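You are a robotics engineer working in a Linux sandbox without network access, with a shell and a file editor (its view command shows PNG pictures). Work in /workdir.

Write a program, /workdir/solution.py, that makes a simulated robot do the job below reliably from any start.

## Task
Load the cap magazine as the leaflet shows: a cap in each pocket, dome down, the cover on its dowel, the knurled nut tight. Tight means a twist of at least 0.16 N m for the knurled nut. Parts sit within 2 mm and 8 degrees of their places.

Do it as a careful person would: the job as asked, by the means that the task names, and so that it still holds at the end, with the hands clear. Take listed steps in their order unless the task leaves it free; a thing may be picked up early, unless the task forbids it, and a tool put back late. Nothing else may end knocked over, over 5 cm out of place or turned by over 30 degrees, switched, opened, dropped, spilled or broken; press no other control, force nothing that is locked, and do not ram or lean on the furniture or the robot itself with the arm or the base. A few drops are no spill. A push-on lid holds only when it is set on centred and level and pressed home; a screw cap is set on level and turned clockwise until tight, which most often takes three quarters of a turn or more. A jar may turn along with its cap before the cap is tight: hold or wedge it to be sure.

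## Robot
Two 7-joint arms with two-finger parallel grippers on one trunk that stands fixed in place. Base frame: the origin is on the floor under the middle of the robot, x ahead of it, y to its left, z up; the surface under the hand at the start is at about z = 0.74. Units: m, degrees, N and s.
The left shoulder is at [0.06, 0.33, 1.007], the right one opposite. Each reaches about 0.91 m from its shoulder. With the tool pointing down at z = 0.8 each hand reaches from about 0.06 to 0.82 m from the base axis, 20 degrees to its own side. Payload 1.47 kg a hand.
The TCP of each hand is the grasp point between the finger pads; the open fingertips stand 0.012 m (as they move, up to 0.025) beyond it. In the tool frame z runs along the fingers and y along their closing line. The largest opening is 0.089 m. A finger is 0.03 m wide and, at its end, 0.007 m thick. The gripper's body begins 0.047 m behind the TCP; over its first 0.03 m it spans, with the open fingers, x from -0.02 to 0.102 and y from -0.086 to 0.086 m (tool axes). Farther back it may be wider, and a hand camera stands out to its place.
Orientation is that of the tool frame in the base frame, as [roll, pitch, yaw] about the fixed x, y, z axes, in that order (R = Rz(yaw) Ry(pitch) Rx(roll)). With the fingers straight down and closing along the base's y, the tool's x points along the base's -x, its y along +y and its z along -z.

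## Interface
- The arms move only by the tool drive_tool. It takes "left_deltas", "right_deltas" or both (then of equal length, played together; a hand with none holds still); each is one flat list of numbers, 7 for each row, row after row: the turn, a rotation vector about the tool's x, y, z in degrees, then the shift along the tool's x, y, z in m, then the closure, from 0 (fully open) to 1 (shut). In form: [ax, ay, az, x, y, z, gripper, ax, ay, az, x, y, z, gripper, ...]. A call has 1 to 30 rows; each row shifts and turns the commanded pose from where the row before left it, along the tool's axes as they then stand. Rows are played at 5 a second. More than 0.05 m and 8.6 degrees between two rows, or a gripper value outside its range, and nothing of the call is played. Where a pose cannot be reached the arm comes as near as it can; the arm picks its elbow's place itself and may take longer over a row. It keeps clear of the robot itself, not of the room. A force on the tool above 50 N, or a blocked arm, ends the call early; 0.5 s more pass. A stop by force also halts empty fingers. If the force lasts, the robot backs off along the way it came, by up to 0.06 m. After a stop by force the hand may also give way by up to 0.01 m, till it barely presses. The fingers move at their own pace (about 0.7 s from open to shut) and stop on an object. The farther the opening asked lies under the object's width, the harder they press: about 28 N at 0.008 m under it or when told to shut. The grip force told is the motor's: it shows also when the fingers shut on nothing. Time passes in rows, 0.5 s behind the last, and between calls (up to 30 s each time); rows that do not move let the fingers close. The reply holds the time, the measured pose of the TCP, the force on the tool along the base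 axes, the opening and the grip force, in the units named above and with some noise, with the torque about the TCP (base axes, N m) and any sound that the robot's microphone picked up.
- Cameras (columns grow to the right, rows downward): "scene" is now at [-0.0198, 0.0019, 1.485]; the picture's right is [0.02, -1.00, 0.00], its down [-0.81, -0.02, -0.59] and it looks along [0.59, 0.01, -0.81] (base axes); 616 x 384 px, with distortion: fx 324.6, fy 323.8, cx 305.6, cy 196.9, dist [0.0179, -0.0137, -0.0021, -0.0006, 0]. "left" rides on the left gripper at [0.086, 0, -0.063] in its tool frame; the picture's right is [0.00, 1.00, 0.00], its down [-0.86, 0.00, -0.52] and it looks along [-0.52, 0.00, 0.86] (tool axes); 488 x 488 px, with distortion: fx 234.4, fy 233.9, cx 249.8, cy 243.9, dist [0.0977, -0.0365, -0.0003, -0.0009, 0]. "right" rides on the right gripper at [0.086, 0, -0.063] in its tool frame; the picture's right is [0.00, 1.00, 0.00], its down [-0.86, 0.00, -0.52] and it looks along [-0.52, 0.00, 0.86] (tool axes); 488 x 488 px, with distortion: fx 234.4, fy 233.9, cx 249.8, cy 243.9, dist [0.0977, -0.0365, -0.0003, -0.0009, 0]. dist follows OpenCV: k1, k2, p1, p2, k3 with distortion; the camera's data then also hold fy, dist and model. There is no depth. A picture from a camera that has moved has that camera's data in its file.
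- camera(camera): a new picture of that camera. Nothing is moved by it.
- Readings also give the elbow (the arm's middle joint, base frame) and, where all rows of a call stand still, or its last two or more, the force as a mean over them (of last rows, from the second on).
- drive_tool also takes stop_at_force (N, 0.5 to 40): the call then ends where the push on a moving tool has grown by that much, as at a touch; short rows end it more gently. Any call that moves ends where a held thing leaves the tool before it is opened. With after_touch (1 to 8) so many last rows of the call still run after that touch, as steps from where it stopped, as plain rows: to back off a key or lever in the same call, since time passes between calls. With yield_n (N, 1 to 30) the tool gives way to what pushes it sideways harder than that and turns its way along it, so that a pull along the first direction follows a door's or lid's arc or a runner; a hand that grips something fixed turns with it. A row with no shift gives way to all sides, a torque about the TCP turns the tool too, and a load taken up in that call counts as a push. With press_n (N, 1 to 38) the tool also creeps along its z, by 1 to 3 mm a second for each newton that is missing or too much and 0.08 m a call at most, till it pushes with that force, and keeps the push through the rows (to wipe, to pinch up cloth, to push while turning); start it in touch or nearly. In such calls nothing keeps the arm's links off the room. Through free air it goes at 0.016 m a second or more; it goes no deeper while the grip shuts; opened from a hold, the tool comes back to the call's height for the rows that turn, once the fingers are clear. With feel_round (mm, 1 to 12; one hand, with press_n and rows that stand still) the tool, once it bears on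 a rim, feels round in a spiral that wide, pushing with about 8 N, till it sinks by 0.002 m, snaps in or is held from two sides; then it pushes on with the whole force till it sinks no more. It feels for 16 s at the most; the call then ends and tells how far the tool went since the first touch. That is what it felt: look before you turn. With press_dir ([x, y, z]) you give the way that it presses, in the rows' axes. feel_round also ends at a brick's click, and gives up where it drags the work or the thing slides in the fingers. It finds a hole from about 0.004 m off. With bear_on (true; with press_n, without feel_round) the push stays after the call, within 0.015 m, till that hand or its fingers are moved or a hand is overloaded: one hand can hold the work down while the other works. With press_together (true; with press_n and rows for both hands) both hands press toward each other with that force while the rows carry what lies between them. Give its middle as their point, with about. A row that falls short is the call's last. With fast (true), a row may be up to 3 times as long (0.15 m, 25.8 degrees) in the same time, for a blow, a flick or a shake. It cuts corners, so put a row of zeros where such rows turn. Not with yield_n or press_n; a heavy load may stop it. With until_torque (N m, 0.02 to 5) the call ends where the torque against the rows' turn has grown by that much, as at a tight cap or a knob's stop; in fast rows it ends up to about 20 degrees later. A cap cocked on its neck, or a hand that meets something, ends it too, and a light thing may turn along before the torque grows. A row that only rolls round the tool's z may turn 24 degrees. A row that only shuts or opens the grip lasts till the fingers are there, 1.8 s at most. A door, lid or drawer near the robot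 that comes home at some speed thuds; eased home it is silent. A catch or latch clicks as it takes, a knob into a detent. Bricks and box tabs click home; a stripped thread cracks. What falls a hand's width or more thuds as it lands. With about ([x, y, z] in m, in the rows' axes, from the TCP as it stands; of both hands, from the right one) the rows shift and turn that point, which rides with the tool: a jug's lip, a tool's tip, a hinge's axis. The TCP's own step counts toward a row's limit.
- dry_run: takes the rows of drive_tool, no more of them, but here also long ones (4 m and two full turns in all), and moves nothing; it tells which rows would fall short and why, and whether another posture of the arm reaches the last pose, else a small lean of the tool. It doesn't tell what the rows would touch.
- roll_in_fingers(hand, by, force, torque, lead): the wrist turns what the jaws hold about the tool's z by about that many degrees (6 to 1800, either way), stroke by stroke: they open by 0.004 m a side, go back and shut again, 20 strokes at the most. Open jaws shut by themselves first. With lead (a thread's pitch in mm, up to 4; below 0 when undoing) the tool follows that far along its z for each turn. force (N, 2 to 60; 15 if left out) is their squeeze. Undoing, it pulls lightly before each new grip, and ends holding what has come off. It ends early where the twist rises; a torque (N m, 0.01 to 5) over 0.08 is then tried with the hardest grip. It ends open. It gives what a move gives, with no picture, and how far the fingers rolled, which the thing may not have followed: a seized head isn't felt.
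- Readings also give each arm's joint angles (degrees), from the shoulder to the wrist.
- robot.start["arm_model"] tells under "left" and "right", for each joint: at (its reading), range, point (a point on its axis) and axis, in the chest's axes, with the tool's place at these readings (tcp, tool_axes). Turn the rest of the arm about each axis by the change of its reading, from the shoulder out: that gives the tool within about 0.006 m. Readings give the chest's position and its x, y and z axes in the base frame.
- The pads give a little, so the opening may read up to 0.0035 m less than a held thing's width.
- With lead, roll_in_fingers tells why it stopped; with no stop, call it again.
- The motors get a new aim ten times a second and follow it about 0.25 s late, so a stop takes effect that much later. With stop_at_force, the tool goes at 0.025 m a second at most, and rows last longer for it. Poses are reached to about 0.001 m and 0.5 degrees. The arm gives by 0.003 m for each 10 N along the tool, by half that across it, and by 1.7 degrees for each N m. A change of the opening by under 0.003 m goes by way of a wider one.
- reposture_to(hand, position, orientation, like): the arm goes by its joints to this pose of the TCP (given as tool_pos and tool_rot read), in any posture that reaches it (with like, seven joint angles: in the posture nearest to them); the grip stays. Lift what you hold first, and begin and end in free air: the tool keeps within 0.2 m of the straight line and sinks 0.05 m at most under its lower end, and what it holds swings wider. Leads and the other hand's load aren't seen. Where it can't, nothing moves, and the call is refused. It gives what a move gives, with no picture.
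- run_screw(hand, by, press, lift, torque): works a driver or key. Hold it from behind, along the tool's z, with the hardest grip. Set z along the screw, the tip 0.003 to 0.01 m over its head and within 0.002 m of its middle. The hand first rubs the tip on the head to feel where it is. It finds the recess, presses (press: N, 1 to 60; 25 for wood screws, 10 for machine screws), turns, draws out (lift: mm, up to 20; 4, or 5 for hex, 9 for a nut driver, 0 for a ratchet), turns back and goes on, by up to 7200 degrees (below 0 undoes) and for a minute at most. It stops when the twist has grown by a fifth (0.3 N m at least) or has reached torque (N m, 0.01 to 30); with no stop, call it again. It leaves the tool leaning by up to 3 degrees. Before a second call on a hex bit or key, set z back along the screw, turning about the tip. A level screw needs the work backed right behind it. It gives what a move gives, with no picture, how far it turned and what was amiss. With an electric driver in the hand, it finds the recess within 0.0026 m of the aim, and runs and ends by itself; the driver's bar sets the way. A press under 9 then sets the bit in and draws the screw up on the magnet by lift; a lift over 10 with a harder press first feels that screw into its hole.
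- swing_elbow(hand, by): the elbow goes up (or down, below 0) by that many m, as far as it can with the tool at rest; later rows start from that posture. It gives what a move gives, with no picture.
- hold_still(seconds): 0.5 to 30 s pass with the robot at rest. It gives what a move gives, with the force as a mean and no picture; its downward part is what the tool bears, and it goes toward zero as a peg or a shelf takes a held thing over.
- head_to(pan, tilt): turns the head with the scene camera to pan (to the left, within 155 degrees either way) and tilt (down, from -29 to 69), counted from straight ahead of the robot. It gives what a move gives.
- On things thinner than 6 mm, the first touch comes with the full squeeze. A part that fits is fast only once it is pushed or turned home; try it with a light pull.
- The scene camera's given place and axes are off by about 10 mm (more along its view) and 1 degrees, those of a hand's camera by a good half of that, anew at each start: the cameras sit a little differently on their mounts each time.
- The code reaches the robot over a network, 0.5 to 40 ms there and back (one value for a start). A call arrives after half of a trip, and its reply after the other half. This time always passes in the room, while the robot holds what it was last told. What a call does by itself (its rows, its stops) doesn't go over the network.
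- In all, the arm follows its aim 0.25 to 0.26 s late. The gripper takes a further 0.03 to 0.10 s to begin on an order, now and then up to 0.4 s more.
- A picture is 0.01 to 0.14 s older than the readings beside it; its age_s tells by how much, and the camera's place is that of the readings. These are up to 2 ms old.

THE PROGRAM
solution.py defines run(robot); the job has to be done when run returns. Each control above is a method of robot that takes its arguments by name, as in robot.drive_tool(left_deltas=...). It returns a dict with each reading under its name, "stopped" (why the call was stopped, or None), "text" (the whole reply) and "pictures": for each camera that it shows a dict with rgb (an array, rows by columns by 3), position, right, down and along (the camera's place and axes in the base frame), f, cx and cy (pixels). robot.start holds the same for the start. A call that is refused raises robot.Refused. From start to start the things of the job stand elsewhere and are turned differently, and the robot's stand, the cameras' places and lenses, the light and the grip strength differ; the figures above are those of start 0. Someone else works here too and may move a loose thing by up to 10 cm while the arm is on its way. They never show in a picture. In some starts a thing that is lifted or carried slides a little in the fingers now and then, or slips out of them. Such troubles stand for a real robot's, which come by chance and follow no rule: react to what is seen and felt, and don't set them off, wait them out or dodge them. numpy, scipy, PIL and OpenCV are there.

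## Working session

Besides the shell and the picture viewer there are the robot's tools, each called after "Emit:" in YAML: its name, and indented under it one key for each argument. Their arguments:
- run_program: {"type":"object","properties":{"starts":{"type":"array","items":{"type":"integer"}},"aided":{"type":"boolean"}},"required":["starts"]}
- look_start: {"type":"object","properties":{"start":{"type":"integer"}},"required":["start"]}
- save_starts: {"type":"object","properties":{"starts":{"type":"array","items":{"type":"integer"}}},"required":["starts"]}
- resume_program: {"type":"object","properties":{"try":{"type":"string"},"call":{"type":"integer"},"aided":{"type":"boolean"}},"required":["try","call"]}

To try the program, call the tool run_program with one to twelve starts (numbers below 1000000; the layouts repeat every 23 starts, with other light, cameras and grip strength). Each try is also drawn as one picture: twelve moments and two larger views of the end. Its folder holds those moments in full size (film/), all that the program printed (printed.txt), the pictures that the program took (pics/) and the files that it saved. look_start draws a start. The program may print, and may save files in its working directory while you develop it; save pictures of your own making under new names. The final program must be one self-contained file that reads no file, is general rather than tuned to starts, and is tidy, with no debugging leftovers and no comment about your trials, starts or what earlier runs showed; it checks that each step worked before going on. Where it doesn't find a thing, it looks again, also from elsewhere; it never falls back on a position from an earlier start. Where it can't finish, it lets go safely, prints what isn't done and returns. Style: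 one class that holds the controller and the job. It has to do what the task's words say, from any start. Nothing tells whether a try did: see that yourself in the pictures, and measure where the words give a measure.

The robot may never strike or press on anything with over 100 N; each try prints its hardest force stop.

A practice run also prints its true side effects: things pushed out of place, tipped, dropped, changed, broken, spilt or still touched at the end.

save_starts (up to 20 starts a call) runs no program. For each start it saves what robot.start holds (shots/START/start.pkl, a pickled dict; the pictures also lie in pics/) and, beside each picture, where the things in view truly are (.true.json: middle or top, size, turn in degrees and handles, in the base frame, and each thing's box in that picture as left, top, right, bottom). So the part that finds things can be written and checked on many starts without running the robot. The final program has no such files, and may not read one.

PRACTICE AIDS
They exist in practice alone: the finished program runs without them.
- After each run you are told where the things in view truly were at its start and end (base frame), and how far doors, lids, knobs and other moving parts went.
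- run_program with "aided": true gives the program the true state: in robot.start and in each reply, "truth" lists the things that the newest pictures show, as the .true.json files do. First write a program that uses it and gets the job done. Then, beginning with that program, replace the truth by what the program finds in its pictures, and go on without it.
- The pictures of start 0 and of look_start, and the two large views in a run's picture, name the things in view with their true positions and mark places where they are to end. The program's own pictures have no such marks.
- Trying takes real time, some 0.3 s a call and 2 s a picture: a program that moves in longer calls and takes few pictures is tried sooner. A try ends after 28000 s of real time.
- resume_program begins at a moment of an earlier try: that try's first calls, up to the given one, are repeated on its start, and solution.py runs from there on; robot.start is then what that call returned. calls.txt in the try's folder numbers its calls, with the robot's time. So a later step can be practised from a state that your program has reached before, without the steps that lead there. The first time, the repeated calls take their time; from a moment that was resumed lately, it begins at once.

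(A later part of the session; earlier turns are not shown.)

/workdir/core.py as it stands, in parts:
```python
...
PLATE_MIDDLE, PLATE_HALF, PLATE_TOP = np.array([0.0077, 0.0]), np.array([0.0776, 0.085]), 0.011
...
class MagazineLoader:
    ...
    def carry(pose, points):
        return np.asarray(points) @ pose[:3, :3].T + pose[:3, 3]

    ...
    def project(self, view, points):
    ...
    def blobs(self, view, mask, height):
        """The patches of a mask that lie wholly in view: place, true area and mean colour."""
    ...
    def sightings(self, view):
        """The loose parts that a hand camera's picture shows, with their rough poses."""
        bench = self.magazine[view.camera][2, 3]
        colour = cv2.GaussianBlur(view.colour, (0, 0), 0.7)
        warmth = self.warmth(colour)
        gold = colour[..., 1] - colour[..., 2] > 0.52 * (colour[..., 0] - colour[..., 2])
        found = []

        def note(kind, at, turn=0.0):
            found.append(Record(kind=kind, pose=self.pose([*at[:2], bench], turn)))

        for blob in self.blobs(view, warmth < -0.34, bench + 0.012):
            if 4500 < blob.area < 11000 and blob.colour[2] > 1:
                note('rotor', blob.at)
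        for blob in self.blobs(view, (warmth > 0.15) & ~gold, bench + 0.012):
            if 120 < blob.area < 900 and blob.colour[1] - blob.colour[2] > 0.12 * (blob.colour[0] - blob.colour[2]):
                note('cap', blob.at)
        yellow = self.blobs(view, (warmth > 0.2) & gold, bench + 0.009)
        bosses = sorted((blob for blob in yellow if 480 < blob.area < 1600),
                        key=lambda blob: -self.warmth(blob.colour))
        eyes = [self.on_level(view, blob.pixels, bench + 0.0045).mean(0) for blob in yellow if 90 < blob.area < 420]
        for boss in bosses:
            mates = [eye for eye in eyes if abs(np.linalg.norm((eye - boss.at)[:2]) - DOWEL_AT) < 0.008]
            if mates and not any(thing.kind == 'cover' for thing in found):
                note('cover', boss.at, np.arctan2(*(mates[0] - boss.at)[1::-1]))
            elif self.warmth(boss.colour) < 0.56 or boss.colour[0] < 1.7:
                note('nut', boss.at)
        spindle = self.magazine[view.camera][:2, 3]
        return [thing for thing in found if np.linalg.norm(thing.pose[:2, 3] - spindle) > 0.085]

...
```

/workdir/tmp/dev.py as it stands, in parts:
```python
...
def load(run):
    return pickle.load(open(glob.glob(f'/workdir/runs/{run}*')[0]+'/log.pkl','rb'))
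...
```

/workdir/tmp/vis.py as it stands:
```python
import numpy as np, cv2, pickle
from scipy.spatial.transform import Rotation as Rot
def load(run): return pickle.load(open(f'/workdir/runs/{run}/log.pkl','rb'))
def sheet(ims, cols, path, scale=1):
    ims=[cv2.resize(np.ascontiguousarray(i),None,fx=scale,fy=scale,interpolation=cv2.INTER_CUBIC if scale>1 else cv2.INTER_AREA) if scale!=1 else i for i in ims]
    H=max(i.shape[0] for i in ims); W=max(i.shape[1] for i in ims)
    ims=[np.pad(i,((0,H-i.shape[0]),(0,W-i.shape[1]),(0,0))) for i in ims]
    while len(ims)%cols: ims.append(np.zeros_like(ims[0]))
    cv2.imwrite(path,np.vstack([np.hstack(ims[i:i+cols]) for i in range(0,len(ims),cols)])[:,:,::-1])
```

View /workdir/tmp/a.png

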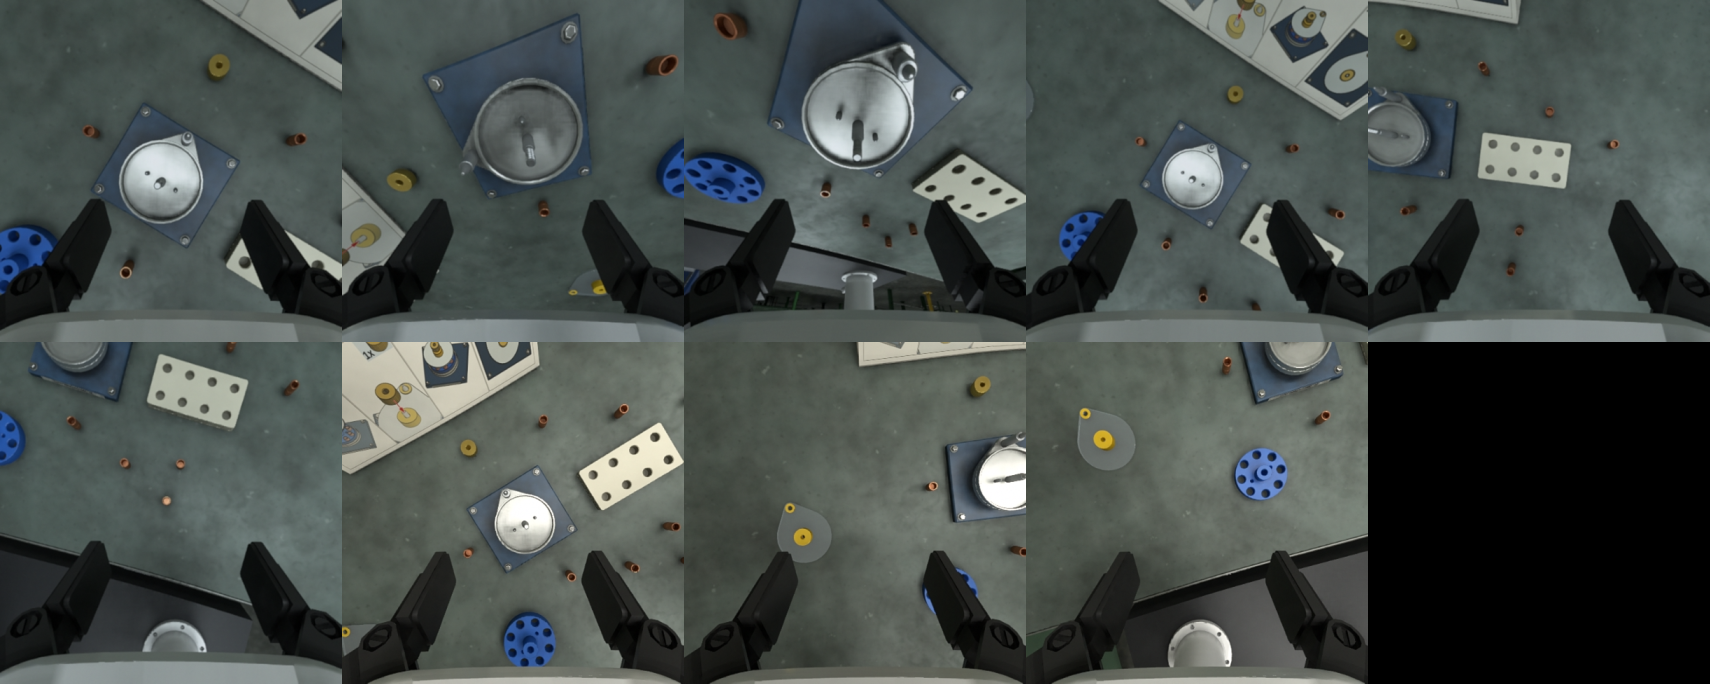

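```bash
cd /workdir; python3 - <<'EOF'
s=open('core.py').read()
s=s.replace("""        for blob in self.blobs(view, warmth < -0.34, bench + 0.012):
            if 4500 < blob.area < 11000 and blob.colour[2] > 1:
""","""        plate = [[*(PLATE_MIDDLE + (PLATE_HALF + 0.003) * [x, y]), z] for z in (0, PLATE_TOP)
                 for x in np.linspace(-1, 1, 5) for y in np.linspace(-1, 1, 5)]
        plate = self.project(view, self.carry(self.magazine[view.camera], plate)).astype(np.int32)
        blue = cv2.fillConvexPoly((warmth < -0.22).astype(np.uint8), cv2.convexHull(plate), 0)
        for blob in self.blobs(view, blue, bench + 0.012):
            if 4500 < blob.area < 11500 and blob.colour[2] > 0.7:
""")
open('core.py','w').write(s)
EOF
cat core.py tail.py > solution.py
```

```text
(no output)
```

Emit:
run_program:
  starts: [0]
  aided: true

```text
start 0: the program ran to its end; ended at 202 s after 154 calls; force stops 0; side effects: mag cap is still touched; picture: runs/008_start0/film.png
truly, at the start (base frame, m): blue rotor middle [0.369, 0.114, 0.755], turned -70.0 degrees; clear cover middle [0.525, 0.392, 0.748], turned -71.0 degrees; domed copper cap middle [0.346, -0.231, 0.751], turned 30.0 degrees; domed copper cap middle [0.613, -0.398, 0.751], turned 72.0 degrees; domed copper cap middle [0.422, -0.237, 0.751], turned -102.0 degrees; domed copper cap middle [0.724, -0.133, 0.751], turned 107.0 degrees; domed copper cap middle [0.582, 0.125, 0.751], turned 38.0 degrees; domed copper cap middle [0.438, -0.023, 0.751], turned 162.0 degrees; domed copper cap middle [0.66, -0.267, 0.751], turned -2.0 degrees; domed copper cap middle [0.393, -0.134, 0.751], turned -1.0 degrees; knurled nut middle [0.756, 0.016, 0.749], turned -54.0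 degrees
truly, at the end (base frame, m): blue rotor middle [0.575, 0.0, 0.789], turned -89.0 degrees; clear cover middle [0.525, 0.392, 0.748], turned -71.0 degrees; domed copper cap middle [0.346, -0.231, 0.751], turned 30.0 degrees; domed copper cap middle [0.613, -0.398, 0.751], turned 72.0 degrees; domed copper cap middle [0.422, -0.237, 0.751], turned -102.0 degrees; domed copper cap middle [0.59, -0.035, 0.785], turned 116.0 degrees; domed copper cap middle [0.59, 0.037, 0.785], turned 87.0 degrees; domed copper cap middle [0.438, -0.023, 0.751], turned 162.0 degrees; domed copper cap middle [0.381, -0.471, 1.005], turned -26.0 degrees; domed copper cap middle [0.393, -0.134, 0.751], turned -1.0 degrees; knurled nut middle [0.756, 0.016, 0.749], turned -54.0 degrees
Not done: put failed
real 260 pics 38
```

```bash
cd /workdir; tail -n +6 runs/008_start0/notes.txt | cut -c1-260; python3 - <<'EOF'
import sys; sys.path.insert(0,'/workdir/tmp')
from dev import *
L=load('008')
sheet([L[i]['pic']['rgb'][100:400,94:394] for i in range(23,38)],5,'tmp/a.png',1.1)
EOF
```

```text
49 23 83.3 things [('cap', 0.585, 0.124), ('cap', 0.726, -0.135), ('cap', 0.661, -0.27), ('cap', 0.439, -0.026), ('cap', 0.39, -0.135), ('cap', 0.42, -0.24), ('nut', 0.759, 0.013), ('cap', 0.618, -0.399), ('cap', 0.347, -0.23), ('rotor', 0.369, 0.114), ('cover
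49 23 83.3 plan rotor [0.369 0.114] left [-30.   0.] spindle 1.5372128928623816
51 24 87.0 measure rotor 1 [368.4 114.1 740.2] 20.7 0.89
54 25 89.7 measure rotor 1 [368.2 114.1 740.3] 20.8 0.88
54 25 89.7 measure rotor 2 [368.4 114.1 740.4] 20.7 0.86
67 26 102.8 hold rotor [-0.104  0.139 -0.009 -2.885 -5.756] 0.8650793650793651
73 26 111.5 put spindle None [-0.216  0.225 -0.373] [-1.5, 0.7, 1.4]
76 27 114.5 plan cap [0.585 0.124] left [-75.   0.] pocket 4.076596323814261
79 28 118.0 measure cap 1 [580.9 126.1 740. ] -4.8 0.94
82 29 120.7 measure cap 1 [580.8 126.5 740. ] -6.3 0.92
82 29 120.7 measure cap 2 [580.8 126.3 740. ] -9.5 0.96
94 30 132.3 hold cap [ -1.632   0.346   1.479 -49.317  -0.711] 0.7083333333333334
100 30 137.7 put pocket None [-0.425  0.378  0.234] [-1.0, 0.3, -0.6]
103 31 140.3 plan cap [ 0.726 -0.135] right [15. 12.] pocket 4.9999882018368265
107 32 150.3 measure cap 1 [ 723.2 -133.5  739.4] 0.8 0.58
110 33 153.2 measure cap 1 [ 722.4 -133.9  739.4] 2.9 0.85
110 33 153.2 measure cap 2 [ 722.5 -133.8  739.4] 5.5 0.76
122 34 165.1 hold cap [ -0.686   0.038   1.166 -61.47   -0.529] 0.7916666666666666
128 34 170.4 put pocket None [-0.469 -0.089 -0.712] [0.1, 0.4, -0.3]
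131 35 173.4 plan cap [ 0.661 -0.27 ] right [0. 0.] pocket 4.011672363511211
134 36 177.6 measure cap 1 [ 659.  -267.3  739.4] 10.1 0.94
137 37 180.5 measure cap 1 [ 658.1 -267.4  739.4] 13.2 0.94
137 37 180.5 measure cap 2 [ 658.4 -267.4  739.5] 10.3 0.84
146 38 190.2 hold cap [ -1.074   0.052   0.462 -18.167  -0.011] 0.5625
152 38 195.8 put pocket stopped in row 5 (right hand): the force on the tool changed by as much as was asked; the commanded pose now lies on the row's line, as far along as the tool got [ 0.385 -0.043  4.985] [-0.3, 0.1, 0.5]
```

View /workdir/tmp/a.png

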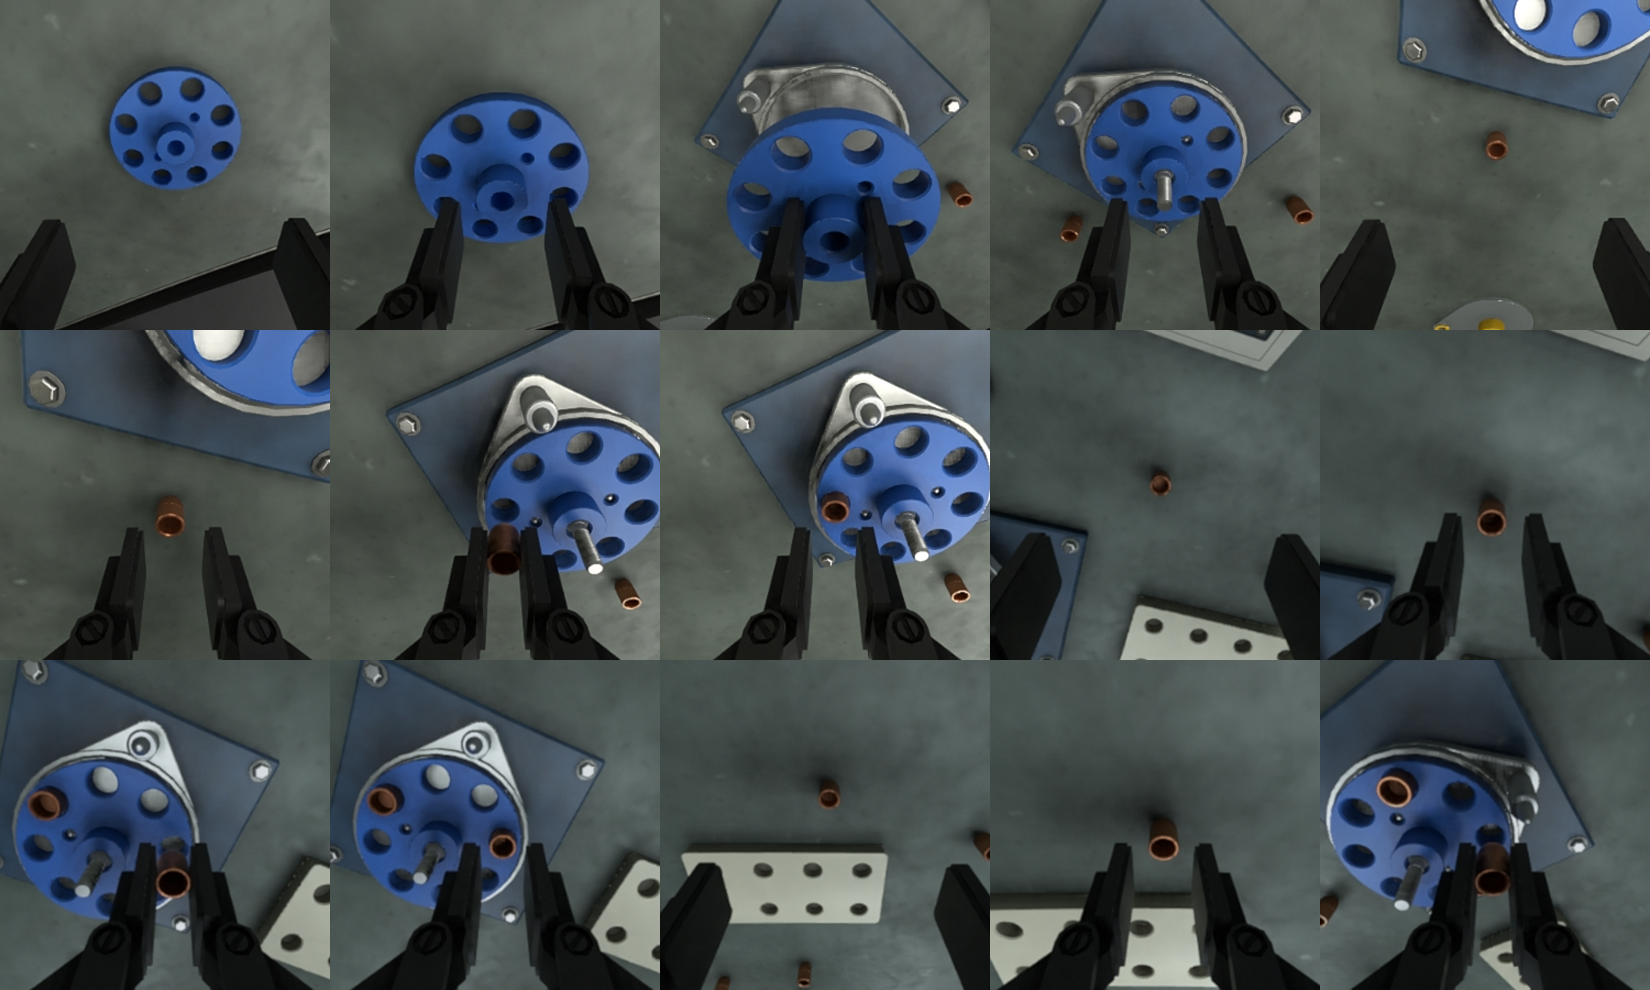

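```bash
cd /workdir && wc -l core.py tail.py && sed -n 1,480p core.py
```

```text
  982 core.py
   57 tail.py
 1039 total
"""Loads the cap magazine: the rotor, eight caps, the cover and the knurled nut.

Poses are 4 x 4 matrices in the robot's base frame. A part's frame has its origin in the middle
of its underside and z along its axis; the magazine's frame stands on the bench under the
spindle, with x toward the dowel. The tool's attitude is told by its heading (the side that its
camera is on) and its tilt (the fingers swung out toward that side).
"""
from types import SimpleNamespace as Record

import cv2
import numpy as np
from scipy.ndimage import gaussian_filter1d, map_coordinates
from scipy.optimize import least_squares
from scipy.spatial.transform import Rotation

HANDS = ('left', 'right')
SIDE = {'left': 1, 'right': -1}
DOWN = np.diag([1.0, -1.0, -1.0])
CAMERA_MOUNT = np.array([0.0861, 0.0, -0.0632])
FULL_OPENING = 0.0889
BENCH_GUESS = 0.74

# The magazine: heights over the bench, and places in its own frame.
PLATE_MIDDLE, PLATE_HALF, PLATE_TOP = np.array([0.0077, 0.0]), np.array([0.0776, 0.085]), 0.011
DISH_RADIUS, DISH_RIM, DISH_FLOOR = 0.0556, 0.0426, 0.035
SPINDLE_TOP, DOWEL_TOP, DOWEL_AT = 0.0905, 0.077, 0.0635
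DISC_RADIUS, DISC_TOP = 0.0505, 0.014
POCKET_AT, POCKET_RADIUS, PIN_AT = 0.0393, 0.0085, 0.022
POCKET_ANGLES = np.radians(22.5 + 45 * np.arange(8))
THREAD_PITCH = 1.25
NUT_TORQUE = 0.3

# rings: (radius, height) of the outline; width: what the fingers grip; floor: how low they go.
PARTS = {
    'rotor': Record(rings=((0.0505, 0), (0.0505, 0.014), (0.014, 0.030)), width=0.028, top=0.030,
                    floor=0.017, radius=0.0505),
    'cap': Record(rings=((0.0055, 0), (0.008, 0.003), (0.008, 0.023)), width=0.016, top=0.023,
                  floor=0.013, radius=0.008),
    'cover': Record(rings=((0.055, 0), (0.055, 0.004), (0.017, 0.016)), width=0.034, top=0.016,
                    floor=0.0062, radius=0.055),
    'nut': Record(rings=((0.015, 0), (0.015, 0.018)), width=0.030, top=0.018,
                  floor=0.004, radius=0.015),
}


class MagazineLoader:
    def __init__(self, robot):
        self.robot = robot
        self.now = dict(robot.start)
        self.closure = dict.fromkeys(HANDS, 0.0)
        self.bias = {hand: np.zeros(3) for hand in HANDS}
        self.mount_error = {camera: np.zeros(6) for camera in (*HANDS, 'scene')}
        self.bench_colour = {}
        self.magazine = {}
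        self.parked = set()
        self.things = []
        self.tray = None
        self.leaflet = None
        self.rotor = None
        self.filled = set()
        self.covered = False
        self.held = {}

    # ------------------------------------------------------------------ geometry

    @staticmethod
    def pose(position=(0, 0, 0), turn=0.0, axes=None):
        pose = np.eye(4)
        cos, sin = np.cos(turn), np.sin(turn)
        pose[:3, :3] = [[cos, -sin, 0], [sin, cos, 0], [0, 0, 1]] if axes is None else axes
        pose[:3, 3] = position
        return pose

    @staticmethod
    def carry(pose, points):
        return np.asarray(points) @ pose[:3, :3].T + pose[:3, 3]

    @staticmethod
    def wrap(angle):
        return (angle + np.pi) % (2 * np.pi) - np.pi

    @staticmethod
    def turn_of(pose):
        return np.arctan2(pose[1, 0], pose[0, 0])

    @staticmethod
    def shifted(pose, shift):
        pose = pose.copy()
        pose[:3, 3] += shift
        return pose

    @staticmethod
    def attitude(heading, tilt=0.0, bank=0.0):
        return Rotation.from_euler('ZYX', [heading, -tilt, bank]).as_matrix() @ DOWN

    @staticmethod
    def angles_of(tool):
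        return Rotation.from_matrix(tool[:3, :3] @ DOWN).as_euler('ZYX') * [1, -1, 1]

    @staticmethod
    def ring(radius, height, count, middle=(0, 0)):
        angle = (np.arange(count) + 0.5) * 2 * np.pi / count
        return np.stack([middle[0] + radius * np.cos(angle), middle[1] + radius * np.sin(angle),
                         np.full(count, height)], 1)

    @staticmethod
    def tip_length(opening):
        """How far the fingertips stand beyond the TCP; the fingers swing on 55 mm links."""
        return np.sqrt(0.055 ** 2 - (opening / 2 - 0.009) ** 2) - 0.030

    def gripper_boxes(self, opening):
        """The hand as boxes (lower and upper corner) in the tool frame."""
        inner, tip = opening / 2, self.tip_length(opening)
        boxes = [((0.068, -0.02, -0.085), (0.102, 0.02, -0.047)),
                 ((-0.02, -0.06, -0.077), (0.02, 0.06, -0.047)),
                 ((-0.042, -0.062, -0.15), (0.042, 0.062, -0.077))]
        for thickness, half, far, near in ((0.0065, 0.015, 0.0, 0.013), (0.012, 0.015, 0.013, 0.04),
                                           (0.02, 0.018, 0.04, 0.05), (0.044, 0.02, 0.05, 0.07)):
            boxes.append(((-half, inner, tip - near), (half, inner + thickness, tip - far)))
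            boxes.append(((-half, -inner - thickness, tip - near), (half, -inner, tip - far)))
        return np.array(boxes)

    def gripper_points(self, opening):
        points = []
        for low, high in self.gripper_boxes(opening):
            step = 0.008 if high[2] > -0.02 else 0.016
            counts = np.ceil((high - low) / step).astype(int) + 1
            grid = np.stack(np.meshgrid(*map(np.linspace, low, high, counts)), -1).reshape(-1, 3)
            points.append(grid[((grid == low) | (grid == high)).any(1)])
        return np.vstack(points)

    def part_points(self, kind):
        points = [self.ring(radius, height, 24 if radius > 0.02 else 8)
                  for radius, height in PARTS[kind].rings]
        if kind == 'cover':
            points.append(self.ring(0.011, 0, 8, (DOWEL_AT, 0)))
        return np.vstack(points)

    def middle_of(self, thing):
        return self.carry(thing.pose, [0, 0, PARTS[thing.kind].top / 2])

    # ------------------------------------------------------------------ the arms

    def ask(self, control, **arguments):
        reply = getattr(self.robot, control)(**arguments)
        self.now.update(reply)
        return reply

    def tool(self, hand):
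        axes = Rotation.from_euler('xyz', self.now[hand + '_tool_rot'], degrees=True).as_matrix()
        return self.pose(self.now[hand + '_tool_pos'] + self.bias[hand], axes=axes)

    def opening(self, hand):
        return self.now[hand + '_gripper_width']

    def shoulder(self, hand):
        return np.array([0.06, 0.33 * SIDE[hand], 1.007])

    def bearing(self, hand, point):
        offset = np.asarray(point)[:2] - self.shoulder(hand)[:2]
        return np.arctan2(offset[1], offset[0])

    def strain(self, hand, tool):
        """The wrist's spare reach (m) and the last joint's turn from its middle, for a pose."""
        along = tool[:3, 2]
        wrist = tool[:3, 3] - 0.247 * along
        offset = wrist - self.shoulder(hand)
        axial = offset @ along
        radial = np.linalg.norm(offset - axial * along)
        heading = np.arctan2(tool[0, 1], -tool[1, 1])
        return 0.649 - np.hypot(axial, radial - 0.076), self.wrap(heading - self.bearing(hand, wrist))

    def within_reach(self, hand, tool, spare=0.02):
        """The pose, drawn toward the shoulder as far as the arm needs."""
        bearing = self.bearing(hand, tool[:3, 3])
        while self.strain(hand, tool)[0] < spare:
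            tool = self.shifted(tool, [-0.005 * np.cos(bearing), -0.005 * np.sin(bearing), 0])
        return tool

    def between(self, hand, start, end, step=0.03, turn=np.radians(7.5)):
        """Poses along a straight move that turns the way the wrist joint allows."""
        angles = []
        for tool in (start, end):
            bearing = self.bearing(hand, tool[:3, 3] - 0.247 * tool[:3, 2])
            heading, tilt, bank = self.angles_of(tool)
            angles.append(np.array([bearing + self.wrap(heading - bearing), tilt, bank]))
        shift, change = end[:3, 3] - start[:3, 3], angles[1] - angles[0]
        count = int(max(np.linalg.norm(shift) / step, np.linalg.norm(change) / turn)) + 1
        return [self.pose(start[:3, 3] + shift * share, axes=self.attitude(*(angles[0] + change * share)))
                for share in np.arange(1, count + 1) / count]

    def move(self, hand, *targets, step=0.03, rest=0, **options):
        """Drives through the targets; tells why the arm stopped, or None."""
        self.parked.discard(hand)
        last, rows = self.tool(hand), []
        for target in targets:
            for tool in self.between(hand, last, target, step):
                change = np.linalg.inv(last) @ tool
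                turn = Rotation.from_matrix(change[:3, :3]).as_rotvec(degrees=True)
                rows.append([*turn, *change[:3, 3], self.closure[hand]])
                last = tool
        rows += [[0.0] * 6 + [self.closure[hand]]] * rest
        for first in range(0, len(rows), 30):
            deltas = [float(value) for row in rows[first:first + 30] for value in row]
            stopped = self.ask('drive_tool', **{hand + '_deltas': deltas}, **options)['stopped']
            if stopped:
                return stopped
        return None

    def miss(self, hand, target):
        """The tool's distance from a pose, a degree counted as 2 mm."""
        change = np.linalg.inv(self.tool(hand)) @ target
        return max(np.linalg.norm(change[:3, 3]), Rotation.from_matrix(change[:3, :3]).magnitude() * 0.115)

    def settle(self, hand, target, within=0.0005):
        for _ in range(5):
            if self.miss(hand, target) < within:
                break
            self.move(hand, target, step=0.01)
        return self.miss(hand, target) < 0.002

    def set_fingers(self, hand, opening):
        closure = float(np.clip(1 - opening / FULL_OPENING, 0, 1))
        if closure != self.closure[hand]:
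            self.closure[hand] = closure
            self.ask('drive_tool', **{hand + '_deltas': [0.0] * 6 + [closure]})

    def park(self, hand):
        """Stands the arm aside, elbow up and last joint in the middle of its range."""
        if hand in self.parked:
            return
        tool = self.tool(hand)
        if tool[2, 3] < 0.98:
            self.travel(hand, self.rest_pose(hand))
        rest = self.rest_pose(hand)
        try:
            self.ask('reposture_to', hand=hand, position=rest[:3, 3].tolist(),
                     orientation=Rotation.from_matrix(rest[:3, :3]).as_euler('xyz', degrees=True).tolist(),
                     like=[-20.0, -20.0, 0.0, 120.0, 0.0, 70.0, 0.0])
        except self.robot.Refused:
            self.move(hand, rest)
        self.parked.add(hand)

    def rest_pose(self, hand):
        position = [0.38, 0.47 * SIDE[hand], 1.03]
        return self.pose(position, axes=self.attitude(self.bearing(hand, position)))

    def travel(self, hand, target, ignore=None):
        """Goes up, across and down to the target, no higher than what stands between asks for."""
        self.park(HANDS[1 - HANDS.index(hand)])
        start = self.tool(hand)
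        points = self.gripper_points(max(self.opening(hand), 0.016))
        if hand in self.held:
            held = self.held[hand]
            points = np.vstack([points, self.carry(held.in_tool, self.part_points(held.thing.kind))])
        for height in np.arange(min(start[2, 3], target[2, 3], 0.96), 0.97, 0.015):
            ends = [self.within_reach(hand, self.shifted(end, [0, 0, max(0, height - end[2, 3])]), 0.005)
                    for end in (start, target)]
            way = [ends[0], *self.between(hand, *ends, step=0.015)]
            if all(self.clearance(hand, self.carry(tool, points), ignore) > 0.014 for tool in way):
                break
        stopped = self.move(hand, *ends, target, rest=1)
        if not stopped and self.miss(hand, target) > 0.004:
            stopped = self.move(hand, target, rest=1)
        return not stopped and self.miss(hand, target) < 0.006

    def clearance(self, hand, points, ignore=None):
        """The least distance from the points to anything on the bench but the ignored thing."""
        magazine = self.magazine[hand]
        local = self.carry(np.linalg.inv(magazine), points)
        points = points - [0, 0, magazine[2, 3]]
        posts = [((0, 0), DISH_RADIUS, DISH_RIM), ((0, 0), 0.005, SPINDLE_TOP),
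                 ((DOWEL_AT, 0), 0.007, 0.065), ((DOWEL_AT, 0), 0.004, DOWEL_TOP)]
        if self.rotor is not None:
            posts += [((0, 0), DISC_RADIUS, DISH_FLOOR + DISC_TOP), ((0, 0), 0.014, DISH_FLOOR + 0.030)]
            posts += [(POCKET_AT * np.array([np.cos(angle), np.sin(angle)]), 0.008, DISH_FLOOR + 0.023)
                      for angle in POCKET_ANGLES[sorted(self.filled)]]
        if self.covered:
            posts += [((0, 0), 0.055, DISH_FLOOR + 0.034), ((0, 0), 0.017, DISH_FLOOR + 0.046)]
        gaps = [(np.hypot(*(local[:, :2] - at).T) - radius, local[:, 2] - top) for at, radius, top in posts]
        gaps.append(((np.abs(local[:, :2] - PLATE_MIDDLE) - PLATE_HALF).max(1), local[:, 2] - 0.017))
        if self.tray is not None:
            inside = self.carry(np.linalg.inv(self.tray.pose), points)
            gaps.append(((np.abs(inside[:, :2]) - self.tray.half).max(1), points[:, 2] - 0.014))
        for thing in self.things:
            if thing is not ignore and not any(held.thing is thing for held in self.held.values()):
                outline = self.carry(thing.pose, self.part_points(thing.kind))
                middle = self.middle_of(thing)[:2]
                radius = np.hypot(*(outline[:, :2] - middle).T).max()
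                top = outline[:, 2].max() - magazine[2, 3]
                gaps.append((np.hypot(*(points[:, :2] - middle).T) - radius, points[:, 2] - top))
        least = min(np.maximum(beside, above).min() for beside, above in gaps)
        if self.leaflet is not None:
            front = self.carry(np.linalg.inv(self.leaflet.pose), points)
            before = -front[:, 0] * np.cos(np.radians(26)) + points[:, 2] * np.sin(np.radians(26))
            least = min(least, np.maximum(before, np.abs(front[:, 1]) - self.leaflet.half).min() - 0.005)
        return least

    # ------------------------------------------------------------------ the cameras

    def look(self, camera):
        picture = self.ask('camera', camera=camera)['pictures'][camera]
        view = Record(camera=camera, **picture)
        left, _, right = np.linalg.svd(np.array([view.right, view.down, view.along]).T)
        view.axes, view.boxes = left @ right, None
        rgb = view.rgb.astype(np.float32)
        if camera in HANDS:
            self.bias[camera] += view.position - self.carry(self.tool(camera), CAMERA_MOUNT)
            view.tool, view.boxes = self.tool(camera), self.gripper_boxes(self.opening(camera))
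        if camera not in self.bench_colour:
            grid = np.mgrid[0.3:0.8:0.01, -0.4:0.4:0.01, BENCH_GUESS:1:1].reshape(3, -1).T
            column, row = np.round(self.project(view, grid[self.in_view(view, grid)])).astype(int).T
            self.bench_colour[camera] = np.median(rgb[row, column], 0)
        view.colour = rgb / self.bench_colour[camera]
        view.warm = view.colour[..., 0] - view.colour[..., 2]
        view.blue = -view.warm
        return view

    def eye(self, view):
        error = self.mount_error[view.camera]
        return view.position + view.axes @ error[:3], view.axes @ cv2.Rodrigues(error[3:])[0]

    def project(self, view, points):
        origin, axes = self.eye(view)
        seen = (np.atleast_2d(points) - origin) @ axes
        x, y = np.clip(seen[:, :2] / np.maximum(seen[:, 2:], 1e-6), -1.3, 1.3).T
        k1, k2, p1, p2, k3 = view.dist
        square = x * x + y * y
        gain = 1 + square * (k1 + square * (k2 + square * k3))
        return np.stack([view.f * (x * gain + 2 * p1 * x * y + p2 * (square + 2 * x * x)) + view.cx,
                         view.fy * (y * gain + p1 * (square + 2 * y * y) + 2 * p2 * x * y) + view.cy], 1)

    def on_level(self, view, pixels, height):
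        """Where the rays through the pixels meet a level plane."""
        origin, axes = self.eye(view)
        lens = np.array([[view.f, 0, view.cx], [0, view.fy, view.cy], [0, 0, 1]])
        flat = cv2.undistortPoints(np.array(pixels, float).reshape(-1, 1, 2), lens, np.array(view.dist, float))
        rays = np.c_[flat[:, 0], np.ones(len(flat))] @ axes.T
        return origin + rays * (height - origin[2]) / np.minimum(rays[:, 2:], -1e-3)

    def in_view(self, view, points, margin=0.001):
        """Which points lie in the picture and are not behind the camera's own hand."""
        points = np.atleast_2d(points)
        pixels = self.project(view, points)
        seen = ((pixels > 4) & (pixels < np.array(view.rgb.shape[1::-1]) - 5)).all(1)
        if view.boxes is not None:
            to_tool = np.linalg.inv(view.tool)
            origin = self.carry(to_tool, self.eye(view)[0])
            rays = self.carry(to_tool, points) - origin + 1e-9
            for low, high in view.boxes[1:]:
                first, second = (low - margin - origin) / rays, (high + margin - origin) / rays
                enter, leave = np.minimum(first, second).max(1), np.maximum(first, second).min(1)
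                seen &= (enter > np.minimum(leave, 1)) | (leave < 0)
        return seen

    def from_above(self, view, middle, half, height, cell):
        """The picture laid on a level plane: colours, where they are valid, and the cells' places."""
        steps = np.arange(-half, half + cell / 2, cell)
        x, y = np.meshgrid(middle[0] + steps, middle[1] + steps, indexing='ij')
        places = np.stack([x, y, np.full_like(x, height)], -1)
        pixels = self.project(view, places.reshape(-1, 3)).reshape(*x.shape, 2).astype(np.float32)
        valid = self.in_view(view, places.reshape(-1, 3), 0.003).reshape(x.shape)
        return cv2.remap(view.colour, pixels[..., 0], pixels[..., 1], cv2.INTER_LINEAR), valid, places

    @staticmethod
    def warmth(colour):
        return (colour[..., 0] - colour[..., 2]) / (colour[..., 0] + colour[..., 2] + 0.3)

    # ------------------------------------------------------------------ fitting outlines

    def normals(self, view, points, tangents):
        step = self.project(view, points + 1e-3 * tangents) - self.project(view, points)
        return np.stack([-step[:, 1], step[:, 0]], 1) / (np.linalg.norm(step, axis=1)[:, None] + 1e-12)

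    def circle_edge(self, view, pose, radius, height, count, middle=(0, 0), hole=False):
        """Points on a circle of a part's upper face, and in the picture their normals off the face."""
        points = self.ring(radius, height, count, middle)
        tangents = np.cross([0, 0, -1 if hole else 1], points - [*middle, height]) / radius
        return points, self.normals(view, self.carry(pose, points), tangents @ pose[:3, :3].T)

    def silhouette(self, view, pose, rings, count=48):
        """Points on the outline of a convex turned body, and their outward normals in the picture."""
        points = np.vstack([self.ring(radius, height, 48) for radius, height in rings])
        pixels = self.project(view, self.carry(pose, points))
        hull = cv2.convexHull(pixels.astype(np.float32), returnPoints=False)[:, 0]
        following = np.roll(hull, -1)
        sides = pixels[following] - pixels[hull]
        lengths = np.linalg.norm(sides, axis=1) + 1e-9
        marks = (np.arange(count) + 0.5) * lengths.sum() / count
        side = np.searchsorted(np.cumsum(lengths), marks)
        share = (1 - (np.cumsum(lengths)[side] - marks) / lengths[side])[:, None]
        normals = np.stack([sides[side, 1], -sides[side, 0]], 1) / lengths[side, None]
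        normals *= np.sign(((pixels[hull[side]] - pixels.mean(0)) * normals).sum(1))[:, None]
        return points[hull[side]] * (1 - share) + points[following[side]] * share, normals

    def behind(self, view, pose, points, radius, height):
        """Which of a part's points are hidden by a boss of that size on its axis."""
        origin = self.carry(np.linalg.inv(pose), self.eye(view)[0])
        rise = (height - points[:, 2:]) / (origin[2] - points[:, 2:])
        ways = points + (origin - points) * rise * np.linspace(0, 1, 5)[:, None, None]
        return (np.hypot(ways[..., 0], ways[..., 1]) < radius).any(0)

    def magazine_edges(self, view, pose):
        origin = self.carry(np.linalg.inv(pose), self.eye(view)[0])
        edges = []
        for out in np.array([[1, 0, 0], [0, 1, 0], [-1, 0, 0], [0, -1, 0]]):
            along, half = np.cross([0, 0, 1], out), np.array([*PLATE_HALF, 0])
            points = [*PLATE_MIDDLE, PLATE_TOP] + half * (out + np.linspace(-0.85, 0.85, 30)[:, None] * along)
            free = ((origin - points) @ out < 0.012) & ~self.behind(view, pose, points, 0.06, DISH_RIM)
            free &= np.hypot(points[:, 0] - 0.085, points[:, 1]) > 0.035
            normals = self.normals(view, self.carry(pose, points), pose[:3, :3] @ along)
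            edges.append((points[free], normals[free]))
        points, normals = self.circle_edge(view, pose, DISH_RADIUS, DISH_RIM, 48)
        backdrop = points + (points - origin) * (DISH_RIM - PLATE_TOP) / (origin[2] - DISH_RIM)
        free = (np.abs(backdrop[:, :2] - PLATE_MIDDLE) < PLATE_HALF - 0.004).all(1) & (points[:, 0] < 0.038)
        free &= ((origin - points)[:, :2] * points[:, :2]).sum(1) < 0
        return edges + [(points[free], -normals[free])]

    def edges_of(self, kind, view, pose):
        """A thing's visible edges: points in its frame, and normals along which its colour ends."""
        if kind == 'magazine':
            edges = self.magazine_edges(view, pose)
        elif kind == 'rotor':
            edges = [self.circle_edge(view, pose, DISC_RADIUS, DISC_TOP, 48)]
            for pocket, angle in enumerate(POCKET_ANGLES):
                if pocket not in self.filled:
                    middle = POCKET_AT * np.array([np.cos(angle), np.sin(angle)])
                    edges.append(self.circle_edge(view, pose, POCKET_RADIUS, DISC_TOP, 16, middle, True))
            free = [~self.behind(view, pose, points, 0.016, 0.031) for points, _ in edges]
            edges = [(points[keep], normals[keep]) for (points, normals), keep in zip(edges, free)]
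        elif kind == 'cover':
            edges = [self.silhouette(view, pose, ((0.017, 0.004), (0.017, 0.016)), 60),
                     self.circle_edge(view, pose, 0.0095, 0.0045, 24, (DOWEL_AT, 0))]
        else:
            edges = [self.silhouette(view, pose, PARTS[kind].rings)]
        points, normals = (np.vstack(column) for column in zip(*edges))
        seen = self.in_view(view, self.carry(pose, points), -0.0008 if kind == 'cap' else 0.001)
        return points[seen], normals[seen]

    @staticmethod
    def find_edges(image, pixels, normals, reach):
        """How far along each normal the image falls most steeply, and where it does fall."""
        steps = np.arange(-reach - 2, reach + 2.01, 0.5)
        probes = pixels[:, None] + steps[:, None] * normals[:, None]
        values = map_coordinates(image, [probes[..., 1], probes[..., 0]], order=1, mode='nearest')
        fall = -2 * gaussian_filter1d(values, 1.5, axis=1, order=1)[:, 3:-3]
        best = np.clip(fall.argmax(1), 1, fall.shape[1] - 2)
        before, peak, after = (fall[np.arange(len(best)), best + k] for k in (-1, 0, 1))
        found = (peak >= before) & (peak >= after) & (peak > 0.03)
        return steps[3:-3][best] + 0.25 * (before - after) / np.minimum(before - 2 * peak + after, -1e-9), found

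    def fit(self, kind, views, place, spread, reaches=(6, 3, 2)):
        """Fits a thing's edges to pictures. place(values) gives its pose; the values are expected
        within spread of zero. Gives the values and the share of the edges that were matched."""
        spread = np.array(spread, float)
        values, matched = np.zeros(len(spread)), 0.0
        for reach in reaches:
            pose, marks, expected = place(values), [], 0
            for view in views:
                points, normals = self.edges_of(kind, view, pose)
                if len(points):
                    pixels = self.project(view, self.carry(pose, points))
                    image = view.blue if kind in ('rotor', 'magazine') else view.warm
                    offsets, found = self.find_edges(image, pixels, normals, reach)
                    targets = (pixels * normals).sum(1) + offsets
                    marks.append((view, points[found], normals[found], targets[found]))
                    expected += len(points)
            if sum(len(mark[1]) for mark in marks) < 8:
                return values, 0.0

            def misfit(scaled):
                pose = place(scaled * spread)
                return np.concatenate([(self.project(view, self.carry(pose, points)) * normals).sum(1) - targets
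                                       for view, points, normals, targets in marks])

            def cost(scaled):
                scale = max(0.4, reach / 4)
                errors = misfit(scaled) / scale
                return np.r_[scale * np.sign(errors) * np.sqrt(np.log1p(errors ** 2)), 0.5 * scaled]
```

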